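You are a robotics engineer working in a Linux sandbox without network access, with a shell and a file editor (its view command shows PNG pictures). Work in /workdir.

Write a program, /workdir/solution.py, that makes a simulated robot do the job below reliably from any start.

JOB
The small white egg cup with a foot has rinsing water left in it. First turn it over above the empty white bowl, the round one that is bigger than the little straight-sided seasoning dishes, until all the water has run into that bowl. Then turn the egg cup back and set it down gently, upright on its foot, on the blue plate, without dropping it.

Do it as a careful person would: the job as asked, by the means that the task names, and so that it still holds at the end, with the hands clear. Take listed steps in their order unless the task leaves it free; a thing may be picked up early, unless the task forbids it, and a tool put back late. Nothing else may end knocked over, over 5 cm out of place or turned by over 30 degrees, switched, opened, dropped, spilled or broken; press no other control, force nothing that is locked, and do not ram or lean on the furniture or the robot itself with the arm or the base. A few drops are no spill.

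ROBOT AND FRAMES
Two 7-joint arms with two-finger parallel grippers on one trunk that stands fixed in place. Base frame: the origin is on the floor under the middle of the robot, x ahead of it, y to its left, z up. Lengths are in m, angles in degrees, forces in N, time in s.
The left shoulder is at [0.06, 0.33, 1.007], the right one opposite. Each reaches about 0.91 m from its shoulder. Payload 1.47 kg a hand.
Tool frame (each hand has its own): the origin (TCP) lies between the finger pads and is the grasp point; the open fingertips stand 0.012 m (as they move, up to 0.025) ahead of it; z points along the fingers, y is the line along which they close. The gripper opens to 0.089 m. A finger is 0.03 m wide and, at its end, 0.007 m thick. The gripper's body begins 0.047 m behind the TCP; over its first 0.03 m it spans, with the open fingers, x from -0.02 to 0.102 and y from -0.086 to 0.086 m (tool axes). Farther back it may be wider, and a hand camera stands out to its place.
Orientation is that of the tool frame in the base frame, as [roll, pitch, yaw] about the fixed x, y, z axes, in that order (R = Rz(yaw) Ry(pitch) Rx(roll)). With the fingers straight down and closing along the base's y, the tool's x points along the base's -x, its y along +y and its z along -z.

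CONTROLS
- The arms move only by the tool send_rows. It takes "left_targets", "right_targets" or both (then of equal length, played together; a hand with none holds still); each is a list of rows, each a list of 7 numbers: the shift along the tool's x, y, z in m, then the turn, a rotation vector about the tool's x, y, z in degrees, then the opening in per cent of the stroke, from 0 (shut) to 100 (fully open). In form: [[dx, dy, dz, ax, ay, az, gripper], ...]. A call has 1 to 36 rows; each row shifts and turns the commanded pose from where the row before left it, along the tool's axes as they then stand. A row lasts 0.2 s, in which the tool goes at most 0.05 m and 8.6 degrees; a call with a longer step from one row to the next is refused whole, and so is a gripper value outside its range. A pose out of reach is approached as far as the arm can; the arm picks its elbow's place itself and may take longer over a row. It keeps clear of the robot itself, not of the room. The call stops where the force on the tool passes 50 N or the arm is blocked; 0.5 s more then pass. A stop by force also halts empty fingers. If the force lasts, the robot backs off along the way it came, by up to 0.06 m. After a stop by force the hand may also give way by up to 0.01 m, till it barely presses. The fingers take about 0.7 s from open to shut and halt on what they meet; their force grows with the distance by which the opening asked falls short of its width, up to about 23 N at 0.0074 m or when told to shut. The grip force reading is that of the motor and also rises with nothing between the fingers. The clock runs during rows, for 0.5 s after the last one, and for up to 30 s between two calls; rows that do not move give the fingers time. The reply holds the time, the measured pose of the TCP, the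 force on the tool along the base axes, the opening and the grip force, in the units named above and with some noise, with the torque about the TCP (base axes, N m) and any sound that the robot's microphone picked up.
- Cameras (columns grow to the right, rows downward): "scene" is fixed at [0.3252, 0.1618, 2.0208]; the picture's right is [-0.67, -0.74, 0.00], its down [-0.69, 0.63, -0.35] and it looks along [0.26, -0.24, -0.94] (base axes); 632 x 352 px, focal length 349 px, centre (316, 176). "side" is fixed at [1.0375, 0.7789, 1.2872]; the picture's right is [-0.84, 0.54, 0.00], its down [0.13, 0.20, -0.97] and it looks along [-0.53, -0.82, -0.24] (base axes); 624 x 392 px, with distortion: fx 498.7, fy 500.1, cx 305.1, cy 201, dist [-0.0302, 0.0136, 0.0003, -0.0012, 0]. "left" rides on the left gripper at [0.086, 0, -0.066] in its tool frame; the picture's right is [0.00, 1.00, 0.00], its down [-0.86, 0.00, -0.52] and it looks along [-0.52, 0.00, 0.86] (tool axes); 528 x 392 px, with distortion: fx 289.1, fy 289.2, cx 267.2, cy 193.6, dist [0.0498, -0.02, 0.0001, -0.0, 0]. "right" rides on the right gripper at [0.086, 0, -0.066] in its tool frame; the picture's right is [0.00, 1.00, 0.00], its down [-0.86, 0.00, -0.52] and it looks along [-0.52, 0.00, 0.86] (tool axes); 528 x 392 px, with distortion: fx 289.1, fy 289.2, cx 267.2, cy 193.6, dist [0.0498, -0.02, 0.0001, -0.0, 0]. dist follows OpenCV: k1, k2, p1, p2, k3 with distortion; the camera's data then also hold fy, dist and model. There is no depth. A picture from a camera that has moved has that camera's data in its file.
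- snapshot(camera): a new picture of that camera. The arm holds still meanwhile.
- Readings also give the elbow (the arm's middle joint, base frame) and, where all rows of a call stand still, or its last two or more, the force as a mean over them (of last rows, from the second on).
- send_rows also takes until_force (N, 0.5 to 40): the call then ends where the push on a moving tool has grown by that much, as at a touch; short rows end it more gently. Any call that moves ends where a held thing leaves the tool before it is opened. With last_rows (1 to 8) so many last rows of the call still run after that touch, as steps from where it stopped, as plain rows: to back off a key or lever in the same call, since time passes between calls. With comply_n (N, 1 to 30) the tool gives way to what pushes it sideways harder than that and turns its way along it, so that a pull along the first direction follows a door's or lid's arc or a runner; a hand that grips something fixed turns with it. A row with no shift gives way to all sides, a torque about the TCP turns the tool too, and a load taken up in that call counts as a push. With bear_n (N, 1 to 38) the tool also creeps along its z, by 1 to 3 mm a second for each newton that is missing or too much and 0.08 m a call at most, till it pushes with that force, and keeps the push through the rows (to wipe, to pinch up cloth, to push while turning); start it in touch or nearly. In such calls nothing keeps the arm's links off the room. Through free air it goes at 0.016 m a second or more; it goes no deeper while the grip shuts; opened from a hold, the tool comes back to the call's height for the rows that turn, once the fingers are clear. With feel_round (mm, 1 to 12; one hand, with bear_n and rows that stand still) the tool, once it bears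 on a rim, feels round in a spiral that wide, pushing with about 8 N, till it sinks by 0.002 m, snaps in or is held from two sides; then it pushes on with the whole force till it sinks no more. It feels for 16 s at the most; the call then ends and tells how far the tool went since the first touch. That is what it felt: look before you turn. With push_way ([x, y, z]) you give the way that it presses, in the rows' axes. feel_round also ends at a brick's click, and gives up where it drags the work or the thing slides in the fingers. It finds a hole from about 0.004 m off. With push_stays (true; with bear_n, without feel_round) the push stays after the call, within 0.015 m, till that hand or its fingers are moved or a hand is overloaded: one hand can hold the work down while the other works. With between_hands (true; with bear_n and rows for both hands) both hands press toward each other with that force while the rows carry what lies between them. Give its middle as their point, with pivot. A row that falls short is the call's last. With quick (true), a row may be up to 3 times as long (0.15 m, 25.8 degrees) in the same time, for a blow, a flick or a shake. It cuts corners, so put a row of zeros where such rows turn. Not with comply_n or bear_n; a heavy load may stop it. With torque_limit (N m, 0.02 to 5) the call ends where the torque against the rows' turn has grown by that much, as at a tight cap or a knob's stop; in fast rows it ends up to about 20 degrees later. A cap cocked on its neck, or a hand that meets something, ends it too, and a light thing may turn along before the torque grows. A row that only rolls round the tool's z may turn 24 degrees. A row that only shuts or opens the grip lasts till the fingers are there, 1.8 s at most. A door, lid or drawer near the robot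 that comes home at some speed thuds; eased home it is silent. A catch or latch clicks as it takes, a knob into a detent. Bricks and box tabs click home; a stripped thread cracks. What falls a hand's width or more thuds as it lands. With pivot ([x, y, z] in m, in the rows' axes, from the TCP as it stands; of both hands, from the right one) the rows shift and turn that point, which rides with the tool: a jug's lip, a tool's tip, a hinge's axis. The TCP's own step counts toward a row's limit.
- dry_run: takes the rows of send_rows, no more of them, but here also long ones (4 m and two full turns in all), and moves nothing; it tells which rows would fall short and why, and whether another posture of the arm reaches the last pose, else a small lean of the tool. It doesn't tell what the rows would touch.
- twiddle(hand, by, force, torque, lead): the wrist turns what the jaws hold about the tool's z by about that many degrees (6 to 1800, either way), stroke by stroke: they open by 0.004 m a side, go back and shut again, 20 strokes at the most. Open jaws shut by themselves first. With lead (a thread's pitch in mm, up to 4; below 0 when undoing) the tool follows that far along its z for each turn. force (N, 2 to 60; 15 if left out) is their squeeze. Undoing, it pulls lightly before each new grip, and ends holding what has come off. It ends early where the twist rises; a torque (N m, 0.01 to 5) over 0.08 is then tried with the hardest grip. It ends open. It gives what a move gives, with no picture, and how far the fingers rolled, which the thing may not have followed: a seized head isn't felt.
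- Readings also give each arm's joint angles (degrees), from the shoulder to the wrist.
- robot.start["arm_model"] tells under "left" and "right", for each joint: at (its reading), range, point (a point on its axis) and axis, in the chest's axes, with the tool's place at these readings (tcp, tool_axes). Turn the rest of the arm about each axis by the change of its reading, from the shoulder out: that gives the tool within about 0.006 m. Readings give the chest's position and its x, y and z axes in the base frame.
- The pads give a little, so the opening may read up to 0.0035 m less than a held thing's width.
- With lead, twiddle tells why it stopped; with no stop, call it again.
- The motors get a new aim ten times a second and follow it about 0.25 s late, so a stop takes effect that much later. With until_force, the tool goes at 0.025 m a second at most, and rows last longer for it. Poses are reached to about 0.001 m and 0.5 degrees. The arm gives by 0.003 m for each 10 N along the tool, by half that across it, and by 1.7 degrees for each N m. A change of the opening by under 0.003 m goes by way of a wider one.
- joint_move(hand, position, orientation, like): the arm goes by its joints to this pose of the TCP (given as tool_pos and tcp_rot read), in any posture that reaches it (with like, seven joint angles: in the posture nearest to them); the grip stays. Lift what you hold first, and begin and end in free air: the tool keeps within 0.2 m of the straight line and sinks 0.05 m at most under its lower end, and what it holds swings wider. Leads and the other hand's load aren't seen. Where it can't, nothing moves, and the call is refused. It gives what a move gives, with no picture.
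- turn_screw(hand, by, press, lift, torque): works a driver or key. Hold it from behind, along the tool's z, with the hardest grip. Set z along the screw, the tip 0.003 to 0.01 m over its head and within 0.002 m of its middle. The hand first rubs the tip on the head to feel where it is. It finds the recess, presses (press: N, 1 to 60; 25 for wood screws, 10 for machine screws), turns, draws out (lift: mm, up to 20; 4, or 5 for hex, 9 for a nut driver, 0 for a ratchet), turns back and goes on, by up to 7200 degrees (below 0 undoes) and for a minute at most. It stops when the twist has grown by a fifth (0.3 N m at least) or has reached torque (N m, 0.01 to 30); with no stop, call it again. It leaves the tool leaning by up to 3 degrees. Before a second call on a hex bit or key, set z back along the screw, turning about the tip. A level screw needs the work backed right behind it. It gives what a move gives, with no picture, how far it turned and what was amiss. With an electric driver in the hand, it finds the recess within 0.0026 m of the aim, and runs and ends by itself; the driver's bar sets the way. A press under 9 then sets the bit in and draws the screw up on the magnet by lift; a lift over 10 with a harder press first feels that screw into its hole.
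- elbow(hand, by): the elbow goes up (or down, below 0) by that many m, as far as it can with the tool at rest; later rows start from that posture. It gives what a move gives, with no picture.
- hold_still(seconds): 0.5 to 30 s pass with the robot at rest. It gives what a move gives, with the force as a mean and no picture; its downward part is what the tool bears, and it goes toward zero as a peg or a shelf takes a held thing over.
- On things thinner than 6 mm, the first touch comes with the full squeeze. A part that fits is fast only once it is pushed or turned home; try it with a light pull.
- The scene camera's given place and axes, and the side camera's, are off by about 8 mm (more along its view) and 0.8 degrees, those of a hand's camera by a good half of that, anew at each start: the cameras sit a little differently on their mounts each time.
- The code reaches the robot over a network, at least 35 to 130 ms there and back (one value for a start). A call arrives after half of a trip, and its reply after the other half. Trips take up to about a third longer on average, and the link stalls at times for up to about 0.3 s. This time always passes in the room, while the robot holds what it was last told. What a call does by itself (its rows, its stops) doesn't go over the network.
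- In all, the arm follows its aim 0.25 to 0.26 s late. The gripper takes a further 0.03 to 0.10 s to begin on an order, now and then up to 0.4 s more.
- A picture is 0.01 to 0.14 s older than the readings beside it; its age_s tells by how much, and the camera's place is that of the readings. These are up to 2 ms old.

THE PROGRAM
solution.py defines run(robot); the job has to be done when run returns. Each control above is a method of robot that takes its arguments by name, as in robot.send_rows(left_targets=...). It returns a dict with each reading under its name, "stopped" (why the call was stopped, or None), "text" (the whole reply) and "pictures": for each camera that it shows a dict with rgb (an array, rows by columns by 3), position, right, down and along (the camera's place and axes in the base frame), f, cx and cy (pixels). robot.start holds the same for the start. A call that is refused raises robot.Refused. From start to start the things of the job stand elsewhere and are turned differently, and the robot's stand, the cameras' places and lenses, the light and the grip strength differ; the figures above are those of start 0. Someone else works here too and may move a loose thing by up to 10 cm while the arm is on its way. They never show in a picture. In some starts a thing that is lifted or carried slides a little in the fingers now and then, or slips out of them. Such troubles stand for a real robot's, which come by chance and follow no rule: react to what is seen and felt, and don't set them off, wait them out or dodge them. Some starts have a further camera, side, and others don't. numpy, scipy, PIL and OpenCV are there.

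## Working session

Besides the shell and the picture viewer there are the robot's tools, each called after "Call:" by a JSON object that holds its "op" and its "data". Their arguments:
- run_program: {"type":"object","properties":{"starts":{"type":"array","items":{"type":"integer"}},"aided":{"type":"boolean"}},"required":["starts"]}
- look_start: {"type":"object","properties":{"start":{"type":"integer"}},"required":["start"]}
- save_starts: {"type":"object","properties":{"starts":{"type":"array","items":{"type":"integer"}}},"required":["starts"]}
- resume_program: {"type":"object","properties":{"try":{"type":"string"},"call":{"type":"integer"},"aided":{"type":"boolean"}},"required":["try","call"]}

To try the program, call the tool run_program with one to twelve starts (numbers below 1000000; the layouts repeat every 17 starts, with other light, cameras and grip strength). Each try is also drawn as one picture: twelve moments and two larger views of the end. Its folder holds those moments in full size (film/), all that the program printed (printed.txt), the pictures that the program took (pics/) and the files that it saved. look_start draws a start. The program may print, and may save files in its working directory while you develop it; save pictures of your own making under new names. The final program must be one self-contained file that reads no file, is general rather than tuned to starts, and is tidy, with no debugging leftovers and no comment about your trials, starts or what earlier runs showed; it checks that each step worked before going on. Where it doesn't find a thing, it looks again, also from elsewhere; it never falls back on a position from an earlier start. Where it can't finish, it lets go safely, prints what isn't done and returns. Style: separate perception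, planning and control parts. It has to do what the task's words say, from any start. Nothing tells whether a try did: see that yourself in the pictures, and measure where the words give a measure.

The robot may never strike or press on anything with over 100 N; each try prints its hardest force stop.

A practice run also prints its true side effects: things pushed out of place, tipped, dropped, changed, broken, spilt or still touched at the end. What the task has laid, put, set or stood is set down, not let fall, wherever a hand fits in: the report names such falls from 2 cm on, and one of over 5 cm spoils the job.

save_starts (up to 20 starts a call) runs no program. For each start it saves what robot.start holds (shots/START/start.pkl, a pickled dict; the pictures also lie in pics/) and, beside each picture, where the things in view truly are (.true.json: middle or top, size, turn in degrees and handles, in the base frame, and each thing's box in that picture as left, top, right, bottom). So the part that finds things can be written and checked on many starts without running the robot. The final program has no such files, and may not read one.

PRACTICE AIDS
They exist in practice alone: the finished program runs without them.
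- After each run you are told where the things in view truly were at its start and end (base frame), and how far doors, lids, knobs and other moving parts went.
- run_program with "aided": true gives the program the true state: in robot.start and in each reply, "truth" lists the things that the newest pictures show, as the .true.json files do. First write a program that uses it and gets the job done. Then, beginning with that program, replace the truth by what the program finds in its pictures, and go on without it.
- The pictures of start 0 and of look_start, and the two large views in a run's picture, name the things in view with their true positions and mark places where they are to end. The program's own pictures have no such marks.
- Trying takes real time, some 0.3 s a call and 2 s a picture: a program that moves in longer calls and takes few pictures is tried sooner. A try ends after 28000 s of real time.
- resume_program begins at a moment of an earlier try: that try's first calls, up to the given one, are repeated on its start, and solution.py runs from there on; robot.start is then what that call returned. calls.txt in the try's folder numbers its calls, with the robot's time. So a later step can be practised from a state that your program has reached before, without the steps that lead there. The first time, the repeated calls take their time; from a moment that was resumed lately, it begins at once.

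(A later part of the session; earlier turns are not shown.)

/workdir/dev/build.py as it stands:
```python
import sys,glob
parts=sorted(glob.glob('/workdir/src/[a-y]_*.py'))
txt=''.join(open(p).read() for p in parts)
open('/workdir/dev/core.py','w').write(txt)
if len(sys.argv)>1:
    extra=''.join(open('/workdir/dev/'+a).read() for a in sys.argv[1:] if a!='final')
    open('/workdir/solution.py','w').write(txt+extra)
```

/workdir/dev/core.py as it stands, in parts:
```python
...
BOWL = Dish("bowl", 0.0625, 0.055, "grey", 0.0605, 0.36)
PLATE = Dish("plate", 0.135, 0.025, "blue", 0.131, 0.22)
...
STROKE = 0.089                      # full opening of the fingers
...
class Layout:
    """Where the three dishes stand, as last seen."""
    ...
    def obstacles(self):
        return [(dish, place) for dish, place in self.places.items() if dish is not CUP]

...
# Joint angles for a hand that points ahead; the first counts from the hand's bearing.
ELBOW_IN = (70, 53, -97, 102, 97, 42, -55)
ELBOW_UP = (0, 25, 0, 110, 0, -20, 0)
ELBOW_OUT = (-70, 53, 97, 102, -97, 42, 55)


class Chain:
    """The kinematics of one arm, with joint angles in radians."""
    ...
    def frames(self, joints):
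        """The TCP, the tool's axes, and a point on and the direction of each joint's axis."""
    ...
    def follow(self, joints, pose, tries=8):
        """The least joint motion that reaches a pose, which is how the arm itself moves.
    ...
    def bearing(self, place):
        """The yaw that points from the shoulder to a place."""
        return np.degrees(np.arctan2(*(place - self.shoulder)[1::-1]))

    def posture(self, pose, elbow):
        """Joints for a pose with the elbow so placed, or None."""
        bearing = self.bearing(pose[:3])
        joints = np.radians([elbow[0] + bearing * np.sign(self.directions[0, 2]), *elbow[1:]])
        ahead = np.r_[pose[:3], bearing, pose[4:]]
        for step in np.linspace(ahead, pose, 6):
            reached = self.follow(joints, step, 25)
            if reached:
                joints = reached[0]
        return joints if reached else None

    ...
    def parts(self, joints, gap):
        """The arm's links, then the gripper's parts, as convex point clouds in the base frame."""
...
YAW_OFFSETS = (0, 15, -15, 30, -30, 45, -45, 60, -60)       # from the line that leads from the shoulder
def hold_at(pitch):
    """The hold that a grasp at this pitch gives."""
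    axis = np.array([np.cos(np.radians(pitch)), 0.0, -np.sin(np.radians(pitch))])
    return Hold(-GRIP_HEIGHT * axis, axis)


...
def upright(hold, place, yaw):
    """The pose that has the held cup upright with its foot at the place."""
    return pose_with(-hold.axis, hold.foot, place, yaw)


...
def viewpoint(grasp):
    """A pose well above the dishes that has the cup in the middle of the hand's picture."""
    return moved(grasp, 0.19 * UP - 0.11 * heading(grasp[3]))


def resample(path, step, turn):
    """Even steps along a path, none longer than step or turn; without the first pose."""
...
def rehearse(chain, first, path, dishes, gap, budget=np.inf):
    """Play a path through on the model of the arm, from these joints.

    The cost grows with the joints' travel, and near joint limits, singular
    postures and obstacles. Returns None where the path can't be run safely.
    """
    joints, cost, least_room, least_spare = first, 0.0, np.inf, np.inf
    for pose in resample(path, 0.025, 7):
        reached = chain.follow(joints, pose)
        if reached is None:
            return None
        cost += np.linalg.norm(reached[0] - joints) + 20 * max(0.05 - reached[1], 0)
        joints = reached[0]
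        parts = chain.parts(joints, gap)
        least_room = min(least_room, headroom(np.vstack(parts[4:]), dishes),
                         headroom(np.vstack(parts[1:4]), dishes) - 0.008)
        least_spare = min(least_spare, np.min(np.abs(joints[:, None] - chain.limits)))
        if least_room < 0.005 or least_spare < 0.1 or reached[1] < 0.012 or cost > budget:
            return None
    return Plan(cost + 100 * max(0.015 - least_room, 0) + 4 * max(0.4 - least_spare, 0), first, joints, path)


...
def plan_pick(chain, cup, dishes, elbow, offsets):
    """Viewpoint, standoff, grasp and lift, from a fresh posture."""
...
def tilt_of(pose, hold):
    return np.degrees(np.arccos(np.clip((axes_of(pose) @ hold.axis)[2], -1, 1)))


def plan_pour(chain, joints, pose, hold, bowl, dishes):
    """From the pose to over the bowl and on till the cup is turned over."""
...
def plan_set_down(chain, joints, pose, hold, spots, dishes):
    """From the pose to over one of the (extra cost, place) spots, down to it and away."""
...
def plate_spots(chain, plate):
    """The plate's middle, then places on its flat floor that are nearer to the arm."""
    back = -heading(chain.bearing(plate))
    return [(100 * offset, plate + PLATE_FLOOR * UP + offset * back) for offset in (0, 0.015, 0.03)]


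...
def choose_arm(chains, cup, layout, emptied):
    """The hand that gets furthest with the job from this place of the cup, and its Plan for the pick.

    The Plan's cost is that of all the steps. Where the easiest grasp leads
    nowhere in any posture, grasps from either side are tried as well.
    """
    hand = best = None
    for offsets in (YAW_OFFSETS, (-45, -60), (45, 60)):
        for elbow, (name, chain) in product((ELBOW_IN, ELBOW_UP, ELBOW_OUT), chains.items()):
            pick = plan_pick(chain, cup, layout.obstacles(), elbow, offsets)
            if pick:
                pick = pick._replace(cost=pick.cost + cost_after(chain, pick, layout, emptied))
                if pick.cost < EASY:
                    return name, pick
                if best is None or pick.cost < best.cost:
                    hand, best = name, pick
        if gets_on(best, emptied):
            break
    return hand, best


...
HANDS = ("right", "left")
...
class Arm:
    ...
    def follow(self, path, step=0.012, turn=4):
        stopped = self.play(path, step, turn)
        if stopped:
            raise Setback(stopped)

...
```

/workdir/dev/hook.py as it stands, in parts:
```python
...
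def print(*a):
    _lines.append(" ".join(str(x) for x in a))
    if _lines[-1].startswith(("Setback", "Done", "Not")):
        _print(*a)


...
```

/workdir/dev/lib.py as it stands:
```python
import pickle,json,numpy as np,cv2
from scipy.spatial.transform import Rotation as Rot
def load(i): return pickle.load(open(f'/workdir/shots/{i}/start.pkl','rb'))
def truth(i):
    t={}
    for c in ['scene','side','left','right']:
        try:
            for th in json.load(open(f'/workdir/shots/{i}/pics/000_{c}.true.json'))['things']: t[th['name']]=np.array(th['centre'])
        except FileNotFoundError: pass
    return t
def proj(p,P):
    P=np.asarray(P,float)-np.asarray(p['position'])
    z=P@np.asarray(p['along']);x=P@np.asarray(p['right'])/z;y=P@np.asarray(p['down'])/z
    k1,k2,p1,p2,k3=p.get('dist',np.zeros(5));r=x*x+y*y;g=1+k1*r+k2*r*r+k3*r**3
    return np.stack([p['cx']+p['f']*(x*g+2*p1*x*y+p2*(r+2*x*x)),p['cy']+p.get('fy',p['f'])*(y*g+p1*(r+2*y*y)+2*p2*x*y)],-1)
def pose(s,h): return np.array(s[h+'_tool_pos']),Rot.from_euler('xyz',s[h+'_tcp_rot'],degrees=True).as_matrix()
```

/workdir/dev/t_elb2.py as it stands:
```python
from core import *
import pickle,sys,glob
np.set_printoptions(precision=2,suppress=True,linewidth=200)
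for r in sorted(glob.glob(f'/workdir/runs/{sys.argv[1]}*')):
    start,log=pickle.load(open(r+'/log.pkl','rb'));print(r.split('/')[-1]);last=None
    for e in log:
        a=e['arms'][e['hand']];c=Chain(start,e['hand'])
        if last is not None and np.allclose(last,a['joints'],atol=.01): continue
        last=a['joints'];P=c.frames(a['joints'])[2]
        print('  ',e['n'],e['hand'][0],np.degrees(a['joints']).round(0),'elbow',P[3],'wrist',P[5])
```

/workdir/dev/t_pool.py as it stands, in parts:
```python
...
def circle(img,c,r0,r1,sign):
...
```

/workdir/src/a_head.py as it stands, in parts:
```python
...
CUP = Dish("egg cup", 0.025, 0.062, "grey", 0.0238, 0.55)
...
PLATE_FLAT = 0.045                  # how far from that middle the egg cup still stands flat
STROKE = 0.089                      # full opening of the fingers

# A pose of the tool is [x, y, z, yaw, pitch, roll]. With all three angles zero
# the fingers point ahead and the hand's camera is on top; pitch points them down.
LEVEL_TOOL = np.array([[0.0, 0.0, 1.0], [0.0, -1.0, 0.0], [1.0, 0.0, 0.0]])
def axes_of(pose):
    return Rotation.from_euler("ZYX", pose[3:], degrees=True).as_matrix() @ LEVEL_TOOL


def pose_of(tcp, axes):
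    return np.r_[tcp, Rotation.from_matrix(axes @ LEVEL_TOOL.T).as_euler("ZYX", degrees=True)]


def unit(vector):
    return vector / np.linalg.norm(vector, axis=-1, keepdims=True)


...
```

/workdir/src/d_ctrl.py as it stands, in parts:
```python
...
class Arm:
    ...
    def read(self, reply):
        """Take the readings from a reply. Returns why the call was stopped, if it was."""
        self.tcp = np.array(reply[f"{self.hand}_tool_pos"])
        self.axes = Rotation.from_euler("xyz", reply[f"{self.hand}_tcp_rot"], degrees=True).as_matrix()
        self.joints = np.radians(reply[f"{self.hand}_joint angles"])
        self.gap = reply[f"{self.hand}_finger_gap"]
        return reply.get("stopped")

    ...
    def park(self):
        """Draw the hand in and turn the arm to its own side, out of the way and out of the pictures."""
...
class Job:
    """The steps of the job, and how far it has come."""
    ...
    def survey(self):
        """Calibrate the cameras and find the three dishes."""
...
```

View /workdir/runs/024_start6/film.png

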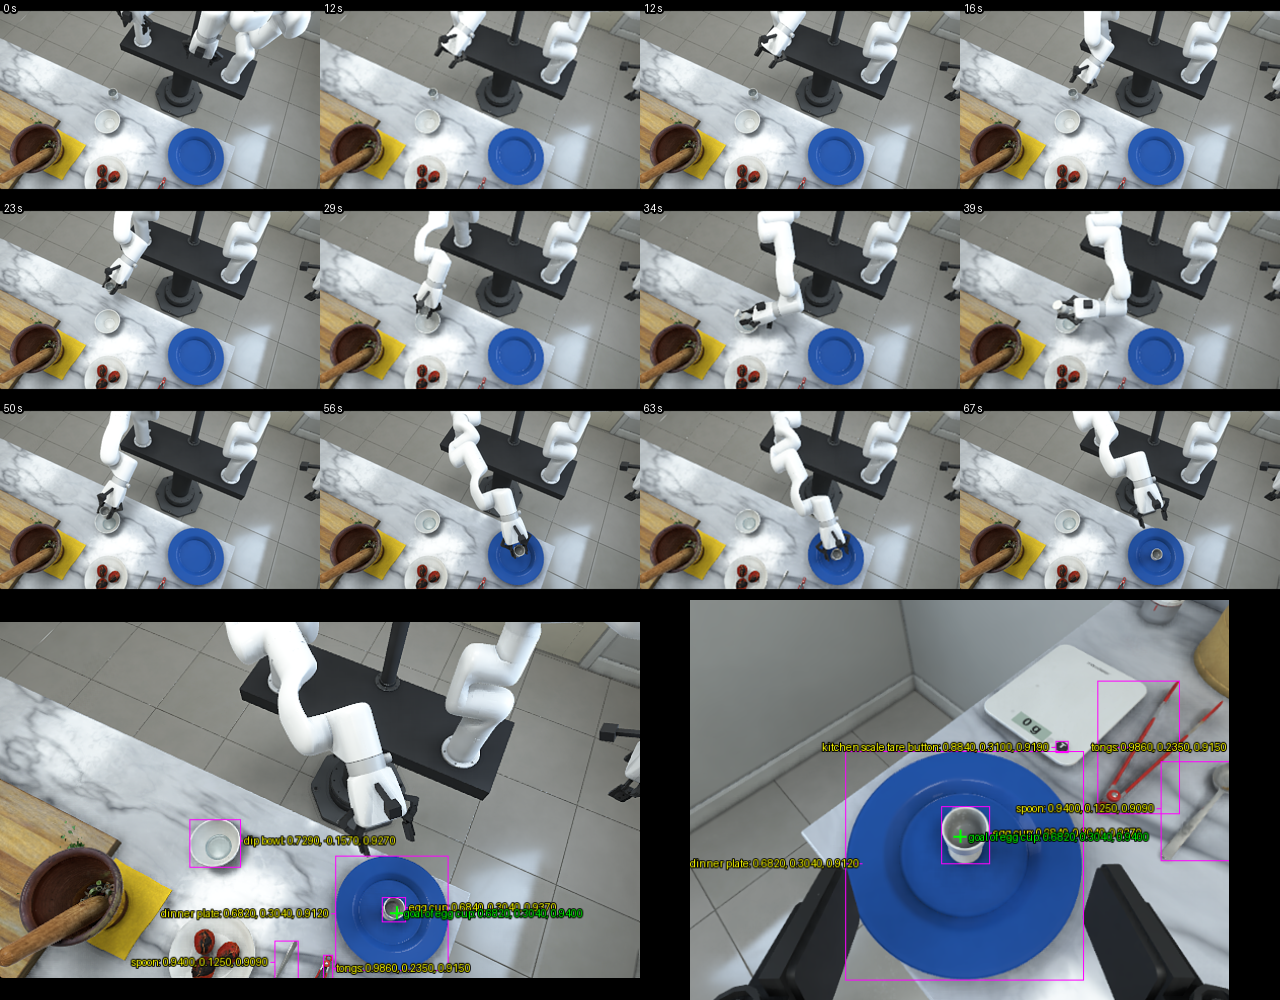

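```bash
cd /workdir/dev && python3 t_elb2.py 024 | grep -E "^024|^ +3 |^ +2[05] "; cat > exp_jm.py <<'E'


def run(robot):
    np.set_printoptions(precision=0, suppress=True, linewidth=200)
    job = Job(robot)
    job.survey()
    job.arms["left"].park()
    arm = job.arms["right"]
    hand, plan = choose_arm({"right": arm.chain}, job.layout.places[CUP], job.layout, False)
    pose = plan.path[0]
    angles = Rotation.from_matrix(axes_of(pose)).as_euler("xyz", degrees=True).tolist()
    print("limits", np.degrees(arm.chain.limits).tolist())
    def go(joints):
        try:
            r = robot.joint_move(hand="right", position=pose[:3].tolist(), orientation=angles, like=np.degrees(joints).tolist())
            arm.read(r)
            print("like", np.degrees(joints), 1e3 * arm.chain.frames(joints)[2][3], "got", np.degrees(arm.joints), r["right_elbow"], r["time_s"], r["text"][:160].split("time_s")[0])
        except robot.Refused as e:
            print("like", np.degrees(joints), "REFUSED", e)
    go(plan.first)
    go(plan.first)
    go(arm.chain.posture(pose, ELBOW_UP))
    go(plan.first)
    go(arm.chain.posture(pose, (50, 40, -70, 105, 100, 30, -70)))
    for by in (-0.05, -0.05, -0.05):
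        try:
            r = robot.elbow(hand="right", by=by)
            arm.read(r)
            print("elbow", np.degrees(arm.joints), r["right_elbow"], r["text"][:200].split("time_s")[0])
        except robot.Refused as e:
            print("elbow REFUSED", e)
E
cd ..; python3 dev/build.py exp_jm.py
```

```text
024_start1
   3 l [ 124.   50. -106.  116.   95.   40.  -59.] elbow [-0.02  0.12  1.21] wrist [0.32 0.04 1.23]
   20 l [ 97.  60. -81.  97. 114.  36. -66.] elbow [0.08 0.07 1.15] wrist [ 0.41 -0.03  1.12]
   25 l [ 94.  63. -84. 103. 106.  27. -49.] elbow [0.1  0.06 1.14] wrist [0.44 0.02 1.1 ]
024_start11
   3 r [ 151.   23. -121.  123.  -39.   26.   71.] elbow [ 0.   -0.25  1.29] wrist [ 0.32 -0.1   1.24]
   20 r [ 89.  30. -71. 113. -51.   7.  88.] elbow [ 0.11 -0.17  1.25] wrist [ 0.44 -0.11  1.14]
   25 r [ 75.  30. -90. 125. -55.   1.  90.] elbow [ 0.15 -0.2   1.26] wrist [ 0.45 -0.35  1.15]
024_start15
   3 r [ 88.  49. -99. 107.  95.  40. -57.] elbow [ 0.12 -0.11  1.2 ] wrist [ 0.46 -0.18  1.23]
   20 r [ 62.  64. -78.  86. 112.  36. -60.] elbow [ 0.23 -0.12  1.13] wrist [ 0.58 -0.16  1.11]
   25 r [ 72.  61. -85. 108. 108.  25. -52.] elbow [ 0.19 -0.1   1.15] wrist [ 0.52 -0.22  1.1 ]
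024_start6
   3 r [ 34. -33.   3. 140. -63.  50.  86.] elbow [-0.04 -0.39  1.28] wrist [ 0.24 -0.19  1.26]
   20 r [ 21.  -9.  -2. 135. -90.  30. 110.] elbow [ 0.07 -0.33  1.3 ] wrist [ 0.37 -0.23  1.17]
   25 r [ 17.  14.  -4. 109. -96.  16. 106.] elbow [ 0.17 -0.3   1.28] wrist [ 0.5  -0.22  1.16]
024_start7
   3 r [ 170.   48. -140.  144.  -16.   27.   54.] elbow [-0.12 -0.26  1.23] wrist [ 0.21 -0.15  1.22]
   20 r [ 126.   40. -106.  143.  -16.   -2.   60.] elbow [-0.   -0.16  1.24] wrist [ 0.32 -0.17  1.11]
   25 r [ 89.  41. -97. 134. -17.   4.  66.] elbow [ 0.12 -0.14  1.23] wrist [ 0.41 -0.3   1.12]
024_start9
   3 r [ 98.  16. -40.  91. 128. -49. -98.] elbow [ 0.08 -0.21  1.28] wrist [0.26 0.09 1.27]
   20 r [ 77.  33. -32.  88. 125. -31. -90.] elbow [ 0.13 -0.14  1.23] wrist [0.37 0.1  1.15]
   25 r [  94.   11. -101.  127.   99.   36. -110.] elbow [ 0.11 -0.28  1.3 ] wrist [ 0.43 -0.35  1.16]
```

Call:
{"op": "run_program", "data": {"starts": [9,6], "aided": true}}

```text
start 9: the program ran to its end; ended at 24 s after 9 calls; force stops 0; side effects: none; picture: runs/025_start9/film.png
truly, at the start (base frame, m): egg cup middle [0.588, 0.049, 0.931], turned 10.0 degrees; dip bowl middle [0.655, -0.293, 0.927], turned 169.0 degrees; dinner plate middle [0.71, 0.26, 0.912], turned -90.0 degrees
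truly, at the end (base frame, m): egg cup middle [0.588, 0.049, 0.931], turned 10.0 degrees; dip bowl middle [0.655, -0.293, 0.927], turned 169.0 degrees; dinner plate middle [0.71, 0.26, 0.912], turned -90.0 degrees
limits [[-175.0, 175.0], [-116.00000000000001, 118.00000000000001], [-175.0, 175.0], [-3.0000000000000004, 181.0], [-175.0, 175.0], [-95.0, 178.0], [-175.0, 175.0]]
like [ 133.   77. -113.  122.   66.   42.   -0.] [ -95.  -91. 1094.] got [ 97.  16. -38.  92. 128. -50. -98.] [0.0794, -0.2115, 1.2779] 10.3 
like [ 133.   77. -113.  122.   66.   42.   -0.] [ -95.  -91. 1094.] got [ 97.  16. -38.  92. 128. -50. -98.] [0.0794, -0.2115, 1.2779] 11.2 
like [-25. -34.  64. 127. -17.  21.  56.] [ -52. -227. 1263.] got [-25. -34.  64. 127. -17.  21.  56.] [-0.0545, -0.2246, 1.2642] 15.2 
like [ 133.   77. -113.  122.   66.   42.   -0.] [ -95.  -91. 1094.] got [ 99.  16. -42.  92. 129. -49. -98.] [0.0758, -0.2053, 1.2778] 19.1 
like [ 137.   68. -111.  123.   56.   34.    5.] REFUSED it found no way there; nothing moved
elbow [  6.  36.  84.  95.  84. -84. -84.] [0.2292, -0.2621, 1.2383] 
elbow [  6.  46.  93.  94.  74. -94. -86.] [0.2636, -0.2559, 1.2145] 
elbow [  6.  46.  93.  94.  74. -94. -86.] [0.2614, -0.2536, 1.2104]

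start 6: the program ran to its end; ended at 21 s after 9 calls; force stops 0; side effects: none; picture: runs/025_start6/film.png
truly, at the start (base frame, m): egg cup middle [0.584, -0.214, 0.931], turned -103.0 degrees; dip bowl middle [0.729, -0.157, 0.927], turned 155.0 degrees; dinner plate middle [0.682, 0.304, 0.912], turned 82.0 degrees
truly, at the end (base frame, m): egg cup middle [0.584, -0.214, 0.931], turned -103.0 degrees; dip bowl middle [0.729, -0.157, 0.927], turned 155.0 degrees; dinner plate middle [0.682, 0.304, 0.912], turned 82.0 degrees
limits [[-175.0, 175.0], [-116.00000000000001, 118.00000000000001], [-175.0, 175.0], [-3.0000000000000004, 181.0], [-175.0, 175.0], [-95.0, 178.0], [-175.0, 175.0]]
like [ 128.   87. -124.  140.   62.   49.   -1.] [ -86.  -74. 1052.] got [ 34. -33.   2. 140. -63.  50.  87.] [-0.0392, -0.3936, 1.2819] 11.4 
like [ 128.   87. -124.  140.   62.   49.   -1.] [ -86.  -74. 1052.] got [ 34. -33.   2. 140. -63.  50.  87.] [-0.0392, -0.3936, 1.2819] 12.1 
like [-24. -53.  46. 145.  -2.  26.  44.] [-120. -211. 1212.] got [-23. -53.  46. 145.  -2.  26.  44.] [-0.1185, -0.2088, 1.2158] 14.1 
like [ 128.   87. -124.  140.   62.   49.   -1.] [ -86.  -74. 1052.] got [ 35. -33.   2. 139. -63.  50.  87.] [-0.036, -0.3926, 1.2796] 16.0 
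like [ 132.   81. -123.  141.   55.   43.    3.] [-100.  -90. 1081.] got [ 45. -33.  -5. 139. -67.  55.  89.] [-0.0193, -0.4183, 1.2828] 17.0 
elbow [100. -49. -39. 137. -88.  89.  95.] [0.1265, -0.5133, 1.2289] 
elbow [118. -62. -44. 138. -98. 107.  95.] [0.2066, -0.524, 1.1782] 
elbow [ 131.  -74.  -44.  138. -107.  122.   92.] [0.2651, -0.5098, 1.1254]
```

```bash
cd /workdir/dev && cat > t_mast.py <<'E'
import lib,cv2,numpy as np
out=[]
for i in (0,5,9,15):
    s=lib.load(i)
    for cam in('scene','side'):
        p=s['pictures'][cam];im=cv2.resize(p['rgb'][...,::-1],None,fx=1,fy=1).copy()
        for x,col in((-.1,(0,0,255)),(-.05,(0,255,0)),(0,(255,0,0))):
            q=lib.proj(p,[[x,0,z] for z in np.linspace(.74,1.5,20)])
            for a in q: cv2.circle(im,tuple(int(round(v)) for v in a),1,col,-1)
        c=np.zeros((392,632,3),np.uint8);c[:min(392,im.shape[0]),:min(632,im.shape[1])]=im[:392,:632];out.append(c)
cv2.imwrite('/workdir/view/mast.png',np.vstack([np.hstack(out[k:k+2]) for k in(0,2,4)]))
E
python3 t_mast.py
```

```text
(no output)
```

View /workdir/view/mast.png

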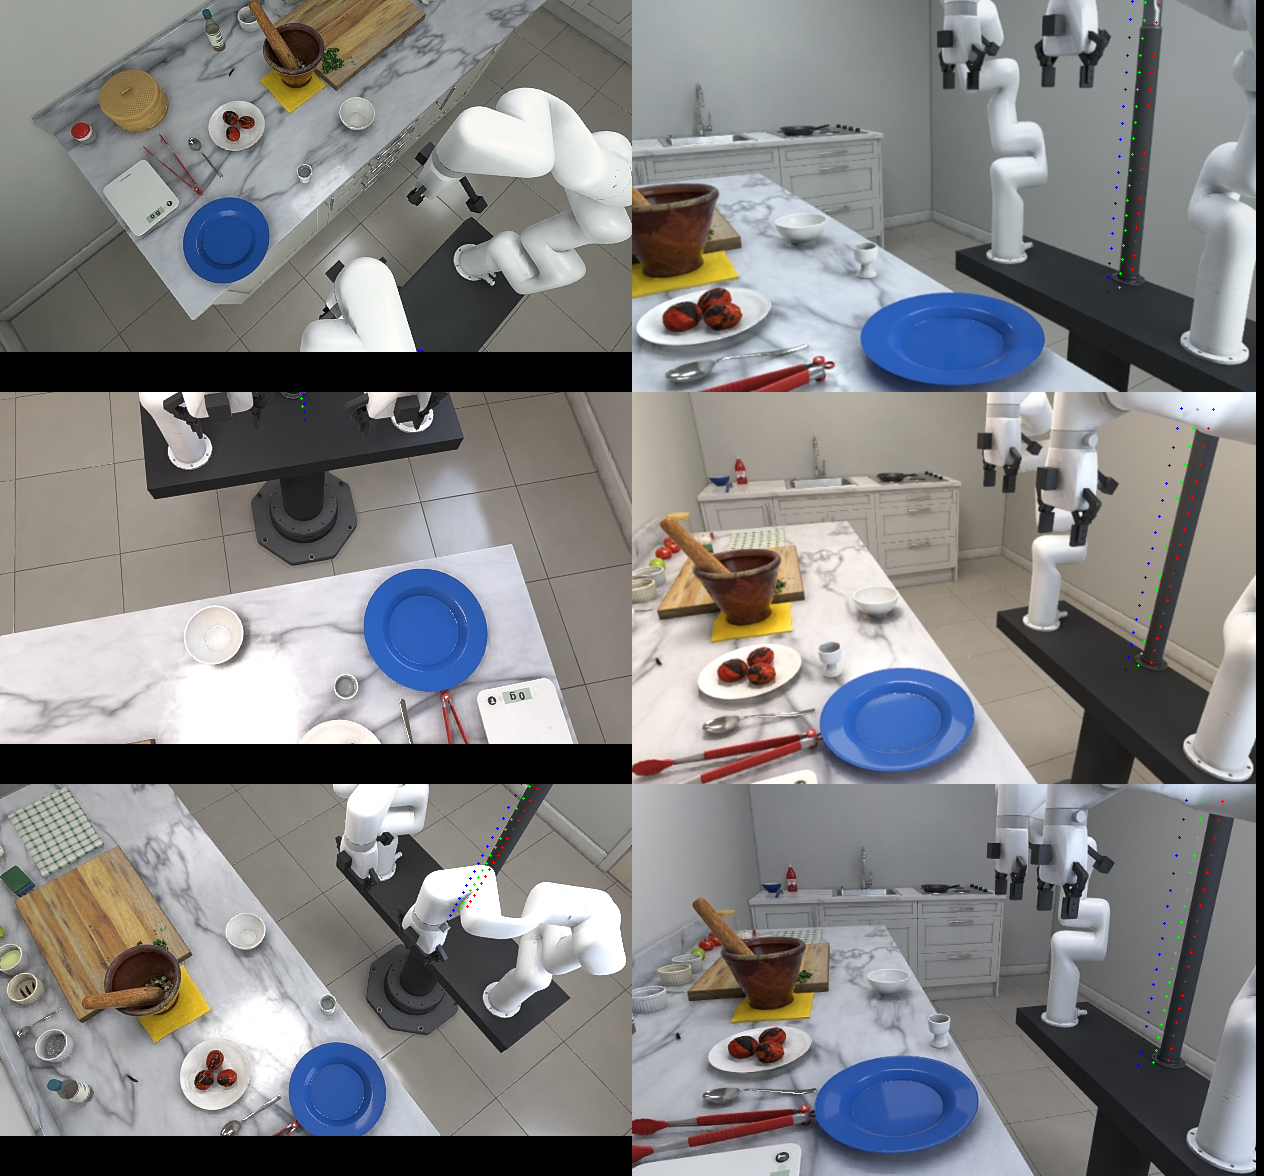

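```bash
cd /workdir/dev && cat > t_mast2.py <<'E'
from core import *
import lib,pickle
np.set_printoptions(precision=2,suppress=True,linewidth=200)
M=np.array([-.085,0])
def clear(c,j): return np.linalg.norm(np.vstack(c.parts(j,STROKE)[:4])[:,:2]-M,axis=1).min()
for i in (1,15,6,7,9,11):
    s=lib.load(i);T=lib.truth(i);P={d:np.array([*T[n][:2],.9]) for d,n in((CUP,'egg cup'),(BOWL,'dip bowl'),(PLATE,'dinner plate'))}
    L=Layout();L.places=P;chains={h:Chain(s,h) for h in HANDS}
    h,p=choose_arm(chains,P[CUP],L,False);c=chains[h]
    start,log=pickle.load(open(f'/workdir/runs/024_start{i}/log.pkl','rb'))
    print(i,np.degrees(p.first).round(),c.frames(p.first)[2][3],round(clear(c,p.first),3),'real min',round(min(clear(chains[e['hand']],e['arms'][e['hand']]['joints']) for e in log),3))
E
python3 t_mast2.py
```

```text
1 [ 123.   51. -106.  116.   96.   41.  -59.] [-0.02  0.12  1.2 ] 0.036 real min 0.037
15 [  86.   52. -100.  107.   97.   42.  -56.] [ 0.13 -0.11  1.19] 0.13 real min 0.089
6 [ 127.   87. -124.  139.   62.   48.   -1.] [-0.08 -0.07  1.05] 0.018 real min 0.273
7 [ 135.   87. -124.  139.   62.   48.   -1.] [-0.11 -0.09  1.05] 0.025 real min 0.071
9 [ 132.   77. -113.  121.   66.   42.   -0.] [-0.09 -0.09  1.09] 0.015 real min 0.111
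11 [ 119.   76. -112.  119.   67.   42.    0.] [-0.04 -0.06  1.1 ] 0.015 real min 0.116
```

```bash
cd /workdir && python3 - <<'E'
p='src/c_plan.py';s=open(p).read()
def rep(a,b):
    global s
    assert s.count(a)==1,(s.count(a),a)
    s=s.replace(a,b)
rep('''        bearing = self.bearing(pose[:3])
        joints = np.radians([elbow[0] + bearing * np.sign(self.directions[0, 2]), *elbow[1:]])
        ahead = np.r_[pose[:3], bearing, pose[4:]]
        for step in np.linspace(ahead, pose, 6):
            reached = self.follow(joints, step, 25)
''','''        joints = np.radians([elbow[0] + self.bearing(pose[:3]) * np.sign(self.directions[0, 2]), *elbow[1:]])
        for step in np.linspace(pose_of(*self.frames(joints)[:2]), pose, 8):
            reached = self.follow(joints, step, 25)
''')
rep('''        if least_room < 0.005 or least_spare < 0.1 or reached[1] < 0.012 or cost > budget:
''','''        by_mast = np.linalg.norm(np.vstack(parts[:2])[:, :2] - MAST, axis=1).min() < MAST_BERTH
        if by_mast or least_room < 0.005 or least_spare < 0.1 or reached[1] < 0.012 or cost > budget:
''')
open(p,'w').write(s)
p='src/a_head.py';s=open(p).read()
rep('''STROKE = 0.089                      # full opening of the fingers
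''','''STROKE = 0.089                      # full opening of the fingers
MAST = np.array([-0.085, 0.0])      # the robot's mast, between the shoulders
MAST_BERTH = 0.055                  # how far an elbow keeps from the mast's middle
''')
open(p,'w').write(s)
E
python3 dev/build.py; cd dev; cat > t_seed.py <<'E'
from core import *
import core,lib,sys,time,pickle
np.set_printoptions(precision=2,suppress=True,linewidth=200)
def seeds(c,dist):
    pose=viewpoint(upright(hold_at(30),np.array([c.shoulder[0]+dist,c.shoulder[1],.9]),0));out={}
    for sg in(1,-1):
        joints=c.follow(np.radians([0,25,0,110,0,-20,0]),pose,25)[0];out[0]=np.degrees(joints).round()
        for k in range(1,76):
            tcp,axes,P,D=c.frames(joints);J=np.vstack([np.cross(D,tcp-P).T,D.T]);n=np.linalg.svd(J)[2][-1]
            v=sum(n[i]*np.cross(D[i],P[3]-P[i]) for i in range(3));ax=unit(P[5]-P[1]);rad=P[3]-P[1];rad-=ax*(ax@rad)
            rate=v@np.cross(ax,rad)/(rad@rad)
            joints=c.follow(joints+np.clip(n*np.radians(1)*-sg/rate,-.2,.2),pose,25)[0]
            if k%15==0: out[sg*k]=np.degrees(joints).round()
    return out
def stats(c,j,path):
    s=[];rate=[]
    for p in resample(path,.025,7):
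        k,m=c.follow(j,p);rate.append(np.degrees(np.abs(k-j).max()));j=k;s.append(m)
    return min(s),max(rate)
if __name__=='__main__':
  S=seeds(Chain(lib.load(0),'right'),.7)
  if sys.argv[1]=='0':
    for k in sorted(S): print(k,S[k])
  for i in map(int,sys.argv[1:]):
    s=lib.load(i);T=lib.truth(i);P={d:np.array([*T[n][:2],.9]) for d,n in((CUP,'egg cup'),(BOWL,'dip bowl'),(PLATE,'dinner plate'))}
    D=[(BOWL,P[BOWL]),(PLATE,P[PLATE])];c=Chain(s,'right' if i!=1 else 'left');line=f'{i:2}'
    for SW in(60,45,30,15,0,-30,-60):
        p=plan_pick(c,P[CUP],D,S[SW],YAW_OFFSETS)
        if not p: line+=' |      nopick       ';continue
        hold=hold_at(p.path[-1][4]);q=plan_pour(c,p.last,p.path[-1],hold,P[BOWL],D)
        if not q: line+=' |      nopour       ';continue
        d=plan_set_down(c,q.last,q.path[1],hold,plate_spots(c,P[PLATE]),D);a,b=stats(c,p.last,q.path)
        line+=f' | {p.cost:3.1f} {q.cost:4.1f} {d.cost if d else -1:4.1f} s{a*1e3:3.0f}'
    print(line)
E
(OMP_NUM_THREADS=1 python3 t_seed.py 0 1 2 3 4 5 6 7 8 > o0.txt 2>&1 & OMP_NUM_THREADS=1 python3 t_seed.py 9 10 11 12 13 14 15 16 > o1.txt 2>&1; wait); cat o0.txt o1.txt
```

```text
-75 [  95.  -66.  -65.  122. -104.   56.   57.]
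-60 [ 89. -53. -68. 121. -97.  44.  59.]
-45 [ 83. -41. -70. 121. -89.  31.  60.]
-30 [ 74. -28. -70. 122. -79.  19.  58.]
-15 [ 57. -16. -59. 124. -59.   7.  47.]
0 [ -0.  -9.   0. 130.  -0.  -1.   0.]
15 [-57. -16.  59. 124.  59.   7. -47.]
30 [-74. -28.  70. 122.  79.  19. -58.]
45 [-83. -41.  70. 121.  89.  31. -60.]
60 [-89. -53.  68. 121.  97.  44. -59.]
75 [-95. -66.  65. 122. 104.  56. -57.]
 0 | 1.8  5.4  2.5 s110 | 1.9  5.2  4.0 s 65 | 2.4  6.2  4.6 s 93 | 2.2  6.0  4.3 s 99 | 1.5  6.6  2.5 s 23 | 1.7  6.0  2.7 s120 | 1.6  5.1 -1.0 s116
 1 | 2.5  5.4  1.4 s108 | 2.8  5.6  1.6 s 98 | 2.4  5.3  2.3 s 78 | 2.4  4.5  1.7 s 82 | 1.5  5.1  2.4 s 53 | 1.6  5.5  2.3 s 56 | 1.6  6.1 -1.0 s 53
 2 | 2.2  5.0  2.3 s 72 | 2.6  5.2  4.8 s 54 | 2.0  9.1  2.8 s 46 | 3.5  4.9  2.5 s 76 | 1.5  5.8  2.7 s 99 | 1.6  5.8  2.7 s 96 | 2.1  5.6 -1.0 s 78
 3 | 1.9  5.4  3.3 s100 | 2.0  5.5  4.9 s 44 | 2.5  5.8 -1.0 s 79 | 2.3  6.0  5.8 s110 | 1.4  5.5  3.7 s 56 | 1.8  5.6  3.1 s 65 | 1.7  5.0 -1.0 s 66
 4 | 2.5  6.8  4.2 s 61 | 1.5  8.4  3.0 s 98 | 1.5  8.3  3.6 s 58 | 1.6  8.5  3.2 s 57 | 1.5  6.6  2.7 s 69 | 1.6  8.2  3.3 s 89 | 1.6  6.1 -1.0 s 96
 5 | 1.3  5.3  2.0 s 65 | 1.4  5.2  2.1 s 60 | 1.4  5.4  2.3 s123 | 1.4  5.5  2.2 s115 | 1.1  6.5  2.5 s 78 | 1.9  6.6  2.5 s 91 | 1.5  5.8  6.9 s 61
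 6 | 2.0  5.7  3.8 s119 | 2.1  5.4  3.6 s 86 | 2.1  7.0  5.6 s 68 | 2.0  6.7  5.5 s 86 | 2.0  5.9  5.1 s 89 | 1.9  6.2  4.2 s 93 | 1.8  5.8 -1.0 s126
 7 | 2.0  6.0  5.3 s 71 | 2.4  5.9  4.1 s107 | 2.2  5.8  3.8 s126 | 2.2  5.9  3.4 s129 | 1.9  6.3  2.5 s 94 | 1.8  6.3  2.4 s121 | 1.8  4.8  3.3 s126
 8 | 5.0  5.2  2.5 s 94 | 2.7  5.1  3.0 s112 | 3.3  5.4  3.1 s 41 | 4.2  4.3  2.7 s 66 | 1.8  5.3  2.9 s102 | 1.8  5.4  2.9 s123 | 1.9  5.3 -1.0 s 67
 9 | 2.0  9.1  3.5 s111 | 1.9  5.3  5.7 s 49 | 2.6  6.9  8.8 s 44 | 2.5  6.3  5.1 s106 | 1.6 18.6  5.3 s 48 | 1.7  6.0  3.6 s102 | 1.6  5.4 -1.0 s 79
10 | 1.9  5.8  2.1 s115 | 2.0  5.7  1.9 s 88 | 2.2  5.9  3.1 s 71 | 1.9  5.8  2.9 s 89 | 1.4  4.9  1.7 s 58 | 1.8  6.5  2.2 s 87 | 1.6  4.9  2.8 s123
11 | 1.8  5.7  2.6 s104 | 1.9  5.5 -1.0 s 56 | 2.5  6.3  4.5 s105 | 2.2  6.2  4.2 s109 | 1.7  6.4  2.9 s109 | 1.7  6.4  2.9 s113 | 1.5  5.4 -1.0 s104
12 | 1.8  5.7  2.3 s123 | 2.0  5.3  2.3 s 77 | 2.5  6.1  3.5 s 82 | 2.2  5.9  3.2 s 95 | 1.3  5.4  1.8 s 43 | 1.7  6.2  2.3 s109 | 1.6  5.0  3.3 s135
13 | 1.4  4.7  3.0 s132 | 1.8  5.0  3.7 s100 | 1.7  5.6  3.5 s 71 | 1.6  5.2  3.7 s107 | 1.5  5.4  4.0 s105 | 1.6  5.7  3.7 s111 | 1.4  5.3 -1.0 s111
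14 | 1.4  5.1  2.3 s 67 | 1.4  5.6  2.3 s 60 | 1.4  5.7  2.4 s111 | 1.4  5.7  2.4 s118 | 1.4  6.5  2.8 s115 | 1.6  6.4  2.8 s106 | 1.4  5.7 -1.0 s 62
15 | 1.4  4.9 -1.0 s122 | 1.4  4.8 -1.0 s121 | 1.4  4.8 -1.0 s119 | 1.4  5.4 -1.0 s116 | 1.4  5.0 -1.0 s 69 | 1.5  6.0 -1.0 s 82 | 1.4  5.1 -1.0 s121
16 | 1.5  5.1  3.0 s132 | 1.8  5.5  3.3 s 91 | 1.9  5.7  3.6 s119 | 1.6  5.7  3.9 s 98 | 1.5  5.5  4.2 s114 | 1.6  6.2  3.9 s101 | 1.5  5.1 -1.0 s131
```

```bash
cd /workdir && python3 - <<'E'
p='src/c_plan.py';s=open(p).read()
def rep(a,b):
    global s
    assert s.count(a)==1,(s.count(a),a)
    s=s.replace(a,b)
rep('''ELBOW_IN = (70, 53, -97, 102, 97, 42, -55)
ELBOW_UP = (0, 25, 0, 110, 0, -20, 0)
ELBOW_OUT = (-70, 53, 97, 102, -97, 42, 55)
''','''# An elbow that leans to one side keeps the wrist bent, and so free to turn the cup over.
ELBOW_OUT = (74, -28, -70, 122, -79, 19, 58)
ELBOW_IN = (-89, -53, 68, 121, 97, 44, -59)
ELBOW_UP = (0, -9, 0, 130, 0, -1, 0)
''')
rep('product((ELBOW_IN, ELBOW_UP, ELBOW_OUT), chains.items())','product((ELBOW_OUT, ELBOW_IN, ELBOW_UP), chains.items())')
open(p,'w').write(s)
E
python3 dev/build.py; cd dev; cat > t_elb.py <<'E'
from core import *
import core,lib,sys,time
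np.set_printoptions(precision=2,suppress=True,linewidth=200)
def stats(c,j,path):
    s=[];el=[];rate=[];sp=[];X=[]
    for p in resample(path,.025,7):
        k,m=c.follow(j,p);rate.append(np.degrees(np.abs(k-j).max()));j=k;s.append(m);el.append(c.frames(j)[2][3]);sp.append(np.degrees(np.min(np.abs(j[:,None]-c.limits))))
        X.append(np.vstack(c.parts(j,.05)))
    X=np.vstack(X[-25:]);X=X[X[:,2]<1.05];f=X[X[:,0].argmax()]
    el=np.array(el);return f'sig {min(s):.3f} rate {max(rate):3.0f} spare {min(sp):3.0f} far {f}'
for i in map(int,sys.argv[1:]):
    s=lib.load(i);T=lib.truth(i);P={d:np.array([*T[n][:2],.9]) for d,n in((CUP,'egg cup'),(BOWL,'dip bowl'),(PLATE,'dinner plate'))}
    L=Layout();L.places=P;chains={h:Chain(s,h) for h in HANDS};t0=time.time()
    h,p=choose_arm(chains,P[CUP],L,False);dt=time.time()-t0;c=chains[h];D=L.obstacles()
    hold=hold_at(p.path[-1][4]);q=plan_pour(c,p.last,p.path[-1],hold,P[BOWL],D)
    d=plan_set_down(c,q.last,q.path[1],hold,plate_spots(c,P[PLATE]),D)
    print(f'{i:2} {dt:2.0f}s {h[0]} {np.degrees(p.first).round().astype(int)} y{p.path[0][3]:4.0f} p{p.path[0][4]:3.0f} {p.cost:5.1f} pour y{q.path[1][3]:4.0f}>{q.path[-1][3]:4.0f} side {np.sign(q.path[5][5]):2.0f} {q.cost:4.1f} t{tilt_of(q.path[-1],hold):.0f}',stats(c,p.last,q.path),'bowl',P[BOWL][:2],'down',d and f'{d.cost:.1f}')
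E
(OMP_NUM_THREADS=1 python3 t_elb.py 0 1 2 3 4 5 6 7 8 > o0.txt 2>&1 & OMP_NUM_THREADS=1 python3 t_elb.py 9 10 11 12 13 14 15 16 > o1.txt 2>&1; wait); cat o0.txt o1.txt; python3 - <<'E'
import json
for c in ('scene','side'):
    for t in json.load(open(f'/workdir/shots/15/pics/000_{c}.true.json'))['things']: print(c,t['name'],t['centre'],t.get('size'))
E
```

```text
 0  1s r [ 94  24 -55  88 -42  71  93] y -37 p 30  10.4 pour y -63> -63 side -1  6.0 t165 sig 0.120 rate  10 spare  74 far [ 0.76 -0.26  1.04] bowl [ 0.69 -0.36] down 2.7
 1  1s l [109  28 -65  92 -35  47  79] y   7 p 30   9.5 pour y  35>  35 side  1  5.5 t165 sig 0.056 rate   9 spare  52 far [0.76 0.02 1.01] bowl [0.71 0.03] down 2.3
 2  1s r [ 91  34 -58  79 -32  68  86] y -36 p 30  10.2 pour y -48> -48 side -1  5.8 t165 sig 0.096 rate  11 spare  68 far [ 0.68 -0.2   1.01] bowl [ 0.64 -0.2 ] down 2.7
 3  1s r [101  10 -46  98 -54  79 101] y -33 p 30  10.5 pour y -51> -51 side -1  5.6 t165 sig 0.065 rate  11 spare  58 far [ 0.63 -0.13  1.04] bowl [ 0.58 -0.24] down 3.1
 4  1s l [ 90  40 -62  76 -20  47  69] y  14 p 30  10.8 pour y -26>  24 side  1  6.1 t165 sig 0.051 rate  15 spare  45 far [ 0.62 -0.2   1.02] bowl [ 0.58 -0.2 ] down 2.7
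 5  2s r [-89 -53  84 101  98  42 -54] y  22 p 30   8.7 pour y -21>  29 side  1  5.3 t165 sig 0.065 rate   8 spare  28 far [ 0.69 -0.28  1.02] bowl [ 0.65 -0.29] down 2.0
 6  4s r [-56 -59  35 146  88  67 -79] y  27 p 30  11.5 pour y  20>  70 side  1  5.7 t165 sig 0.119 rate  13 spare  19 far [ 0.78 -0.23  1.04] bowl [ 0.73 -0.16] down 3.8
 7  1s r [ 91  -2 -34 108 -60  88 107] y -40 p 30  10.5 pour y -67> -67 side -1  6.3 t165 sig 0.121 rate  11 spare  60 far [ 0.73 -0.31  1.04] bowl [ 0.65 -0.4 ] down 2.4
 8  1s r [ 99  11 -47  97 -53  78 100] y -34 p 30  10.0 pour y -49> -49 side -1  5.4 t165 sig 0.123 rate  11 spare  67 far [ 0.7  -0.21  1.01] bowl [ 0.65 -0.21] down 2.9
 9  6s r [107  25 -55  87 -41  71  92] y -24 p 30  11.2 pour y -56> -56 side -1  6.0 t165 sig 0.102 rate  11 spare  68 far [ 0.71 -0.19  1.04] bowl [ 0.66 -0.29] down 3.6
10  1s r [ 87  17 -51  93 -49  75  97] y -46 p 30  10.5 pour y -70> -70 side -1  6.5 t165 sig 0.087 rate   9 spare  67 far [ 0.83 -0.37  1.04] bowl [ 0.74 -0.46] down 2.2
11  1s r [ 95  28 -57  85 -38  70  90] y -35 p 30  11.0 pour y -70> -70 side -1  6.4 t165 sig 0.113 rate  10 spare  72 far [ 0.75 -0.35  1.04] bowl [ 0.67 -0.44] down 2.9
12  1s r [ 98  19 -52  92 -47  74  96] y -35 p 30  10.2 pour y -64> -64 side -1  6.2 t165 sig 0.109 rate  10 spare  73 far [ 0.8  -0.28  1.04] bowl [ 0.72 -0.38] down 2.3
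13  2s r [-70 -53  71 118  97  43 -59] y  23 p 30   9.1 pour y  -1>  49 side  1  4.7 t165 sig 0.132 rate  13 spare  37 far [ 0.75 -0.23  1.01] bowl [ 0.71 -0.23] down 3.0
14  1s r [ 90  35 -65  84 -25  46  73] y -20 p 30  10.7 pour y -64> -64 side -1  6.4 t165 sig 0.106 rate   9 spare  70 far [ 0.74 -0.27  1.04] bowl [ 0.67 -0.37] down 2.8
15  3s r [-94 -53  80 107  98  42 -56] y  11 p 30 106.3 pour y -11>  39 side  1  4.9 t165 sig 0.122 rate  12 spare  20 far [ 0.8  -0.34  1.02] bowl [ 0.76 -0.35] down None
16  2s r [-69 -53  68 121  97  44 -59] y  20 p 30   9.7 pour y -17>  33 side  1  5.1 t165 sig 0.132 rate  12 spare  18 far [ 0.78 -0.41  1.02] bowl [ 0.73 -0.42] down 3.0
scene egg cup [0.819, -0.182, 0.931] [0.05, 0.05, 0.062]
scene dip bowl [0.759, -0.347, 0.927] [0.125, 0.123, 0.055]
scene dinner plate [0.744, 0.337, 0.912] [0.27, 0.266, 0.025]
side egg cup [0.819, -0.182, 0.931] [0.05, 0.05, 0.062]
side dip bowl [0.759, -0.347, 0.927] [0.125, 0.123, 0.055]
side dinner plate [0.744, 0.337, 0.912] [0.27, 0.266, 0.025]
```

```bash
cd /workdir && python3 - <<'E'
p='src/c_plan.py';s=open(p).read()
def rep(a,b):
    global s
    assert s.count(a)==1,(s.count(a),a)
    s=s.replace(a,b)
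rep('''ELBOW_OUT = (74, -28, -70, 122, -79, 19, 58)
ELBOW_IN = (-89, -53, 68, 121, 97, 44, -59)
''','''ELBOW_IN = (-89, -53, 68, 121, 97, 44, -59)
ELBOW_OUT = (74, -28, -70, 122, -79, 19, 58)
''')
rep('product((ELBOW_OUT, ELBOW_IN, ELBOW_UP), chains.items())','product((ELBOW_IN, ELBOW_OUT, ELBOW_UP), chains.items())')
open(p,'w').write(s)
E
python3 dev/build.py; cd dev
(OMP_NUM_THREADS=1 python3 t_elb.py 0 1 2 3 4 5 6 7 8 > o0.txt 2>&1 & OMP_NUM_THREADS=1 python3 t_elb.py 9 10 11 12 13 14 15 16 > o1.txt 2>&1; wait); cat o0.txt o1.txt
(OMP_NUM_THREADS=1 python3 t_rand.py 1 50 > o0.txt 2>&1 & OMP_NUM_THREADS=1 python3 t_rand.py 2 50 > o1.txt 2>&1; wait); cat o0.txt o1.txt
```

```text
 0  1s r [-61 -46  56 129  96  59 -80] y  38 p 30   9.8 pour y -13>  37 side  1  5.4 t165 sig 0.110 rate  18 spare  26 far [ 0.74 -0.35  1.02] bowl [ 0.69 -0.36] down 2.5
 1  1s l [-65 -41  75 113  99  55 -78] y -53 p 30   9.3 pour y -15> -65 side -1  5.4 t165 sig 0.108 rate  13 spare  33 far [0.76 0.1  1.04] bowl [0.71 0.03] down 1.4
 2  1s r [-61 -54  65 125  96  44 -60] y  24 p 30   9.5 pour y   2>  52 side  1  5.0 t165 sig 0.072 rate  14 spare  45 far [ 0.68 -0.2   1.01] bowl [ 0.64 -0.2 ] down 2.3
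 3  1s r [-48 -51  46 137  93  63 -80] y  42 p 30  10.7 pour y  39>  39 side  1  5.4 t165 sig 0.100 rate  11 spare  34 far [ 0.63 -0.24  1.01] bowl [ 0.58 -0.24] down 3.3
 4  3s l [ 90  40 -62  76 -20  47  69] y  14 p 30  10.8 pour y -26>  24 side  1  6.1 t165 sig 0.051 rate  15 spare  45 far [ 0.62 -0.2   1.02] bowl [ 0.58 -0.2 ] down 2.7
 5  1s r [-89 -53  84 101  98  42 -54] y  22 p 30   8.7 pour y -21>  29 side  1  5.3 t165 sig 0.065 rate   8 spare  28 far [ 0.69 -0.28  1.02] bowl [ 0.65 -0.29] down 2.0
 6  4s r [-56 -59  35 146  88  67 -79] y  27 p 30  11.5 pour y  20>  70 side  1  5.7 t165 sig 0.119 rate  13 spare  19 far [ 0.78 -0.23  1.04] bowl [ 0.73 -0.16] down 3.8
 7  2s r [ 91  -2 -34 108 -60  88 107] y -40 p 30  10.5 pour y -67> -67 side -1  6.3 t165 sig 0.121 rate  11 spare  60 far [ 0.73 -0.31  1.04] bowl [ 0.65 -0.4 ] down 2.4
 8  2s r [ 99  11 -47  97 -53  78 100] y -34 p 30  10.0 pour y -49> -49 side -1  5.4 t165 sig 0.123 rate  11 spare  67 far [ 0.7  -0.21  1.01] bowl [ 0.65 -0.21] down 2.9
 9  6s r [107  25 -55  87 -41  71  92] y -24 p 30  11.2 pour y -56> -56 side -1  6.0 t165 sig 0.102 rate  11 spare  68 far [ 0.71 -0.19  1.04] bowl [ 0.66 -0.29] down 3.6
10  1s r [-66 -48  51 133  95  61 -80] y  29 p 30   9.7 pour y  20>  20 side  1  5.8 t165 sig 0.115 rate  10 spare  25 far [ 0.79 -0.45  1.02] bowl [ 0.74 -0.46] down 2.1
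11  1s r [-62 -44  59 127  96  58 -80] y  40 p 30  10.0 pour y -20>  30 side  1  5.7 t165 sig 0.104 rate  19 spare  22 far [ 0.72 -0.43  1.02] bowl [ 0.67 -0.44] down 2.6
12  1s r [-56 -47  52 132  95  60 -80] y  40 p 30   9.9 pour y  26>  26 side  1  5.7 t165 sig 0.123 rate  10 spare  27 far [ 0.77 -0.37  1.02] bowl [ 0.72 -0.38] down 2.3
13  1s r [-70 -53  71 118  97  43 -59] y  23 p 30   9.1 pour y  -1>  49 side  1  4.7 t165 sig 0.132 rate  13 spare  37 far [ 0.75 -0.23  1.01] bowl [ 0.71 -0.23] down 3.0
14  1s r [-77 -52  78 109  98  43 -57] y  25 p 30   8.8 pour y -29>  21 side  1  5.1 t165 sig 0.067 rate   8 spare  27 far [ 0.72 -0.37  1.02] bowl [ 0.67 -0.37] down 2.3
15  3s r [-94 -53  80 107  98  42 -56] y  11 p 30 106.3 pour y -11>  39 side  1  4.9 t165 sig 0.122 rate  12 spare  20 far [ 0.8  -0.34  1.02] bowl [ 0.76 -0.35] down None
16  1s r [-69 -53  68 121  97  44 -59] y  20 p 30   9.7 pour y -17>  33 side  1  5.1 t165 sig 0.132 rate  12 spare  18 far [ 0.78 -0.41  1.02] bowl [ 0.73 -0.42] down 3.0
{'direct': 47, 'noplate-relay': 3}
2 direct right [ 0.7  -0.11] [ 0.64 -0.2 ] [0.73 0.18] [34.23 55.  ] 22 5s
{'direct': 48, 'noplate-relay': 2}
```

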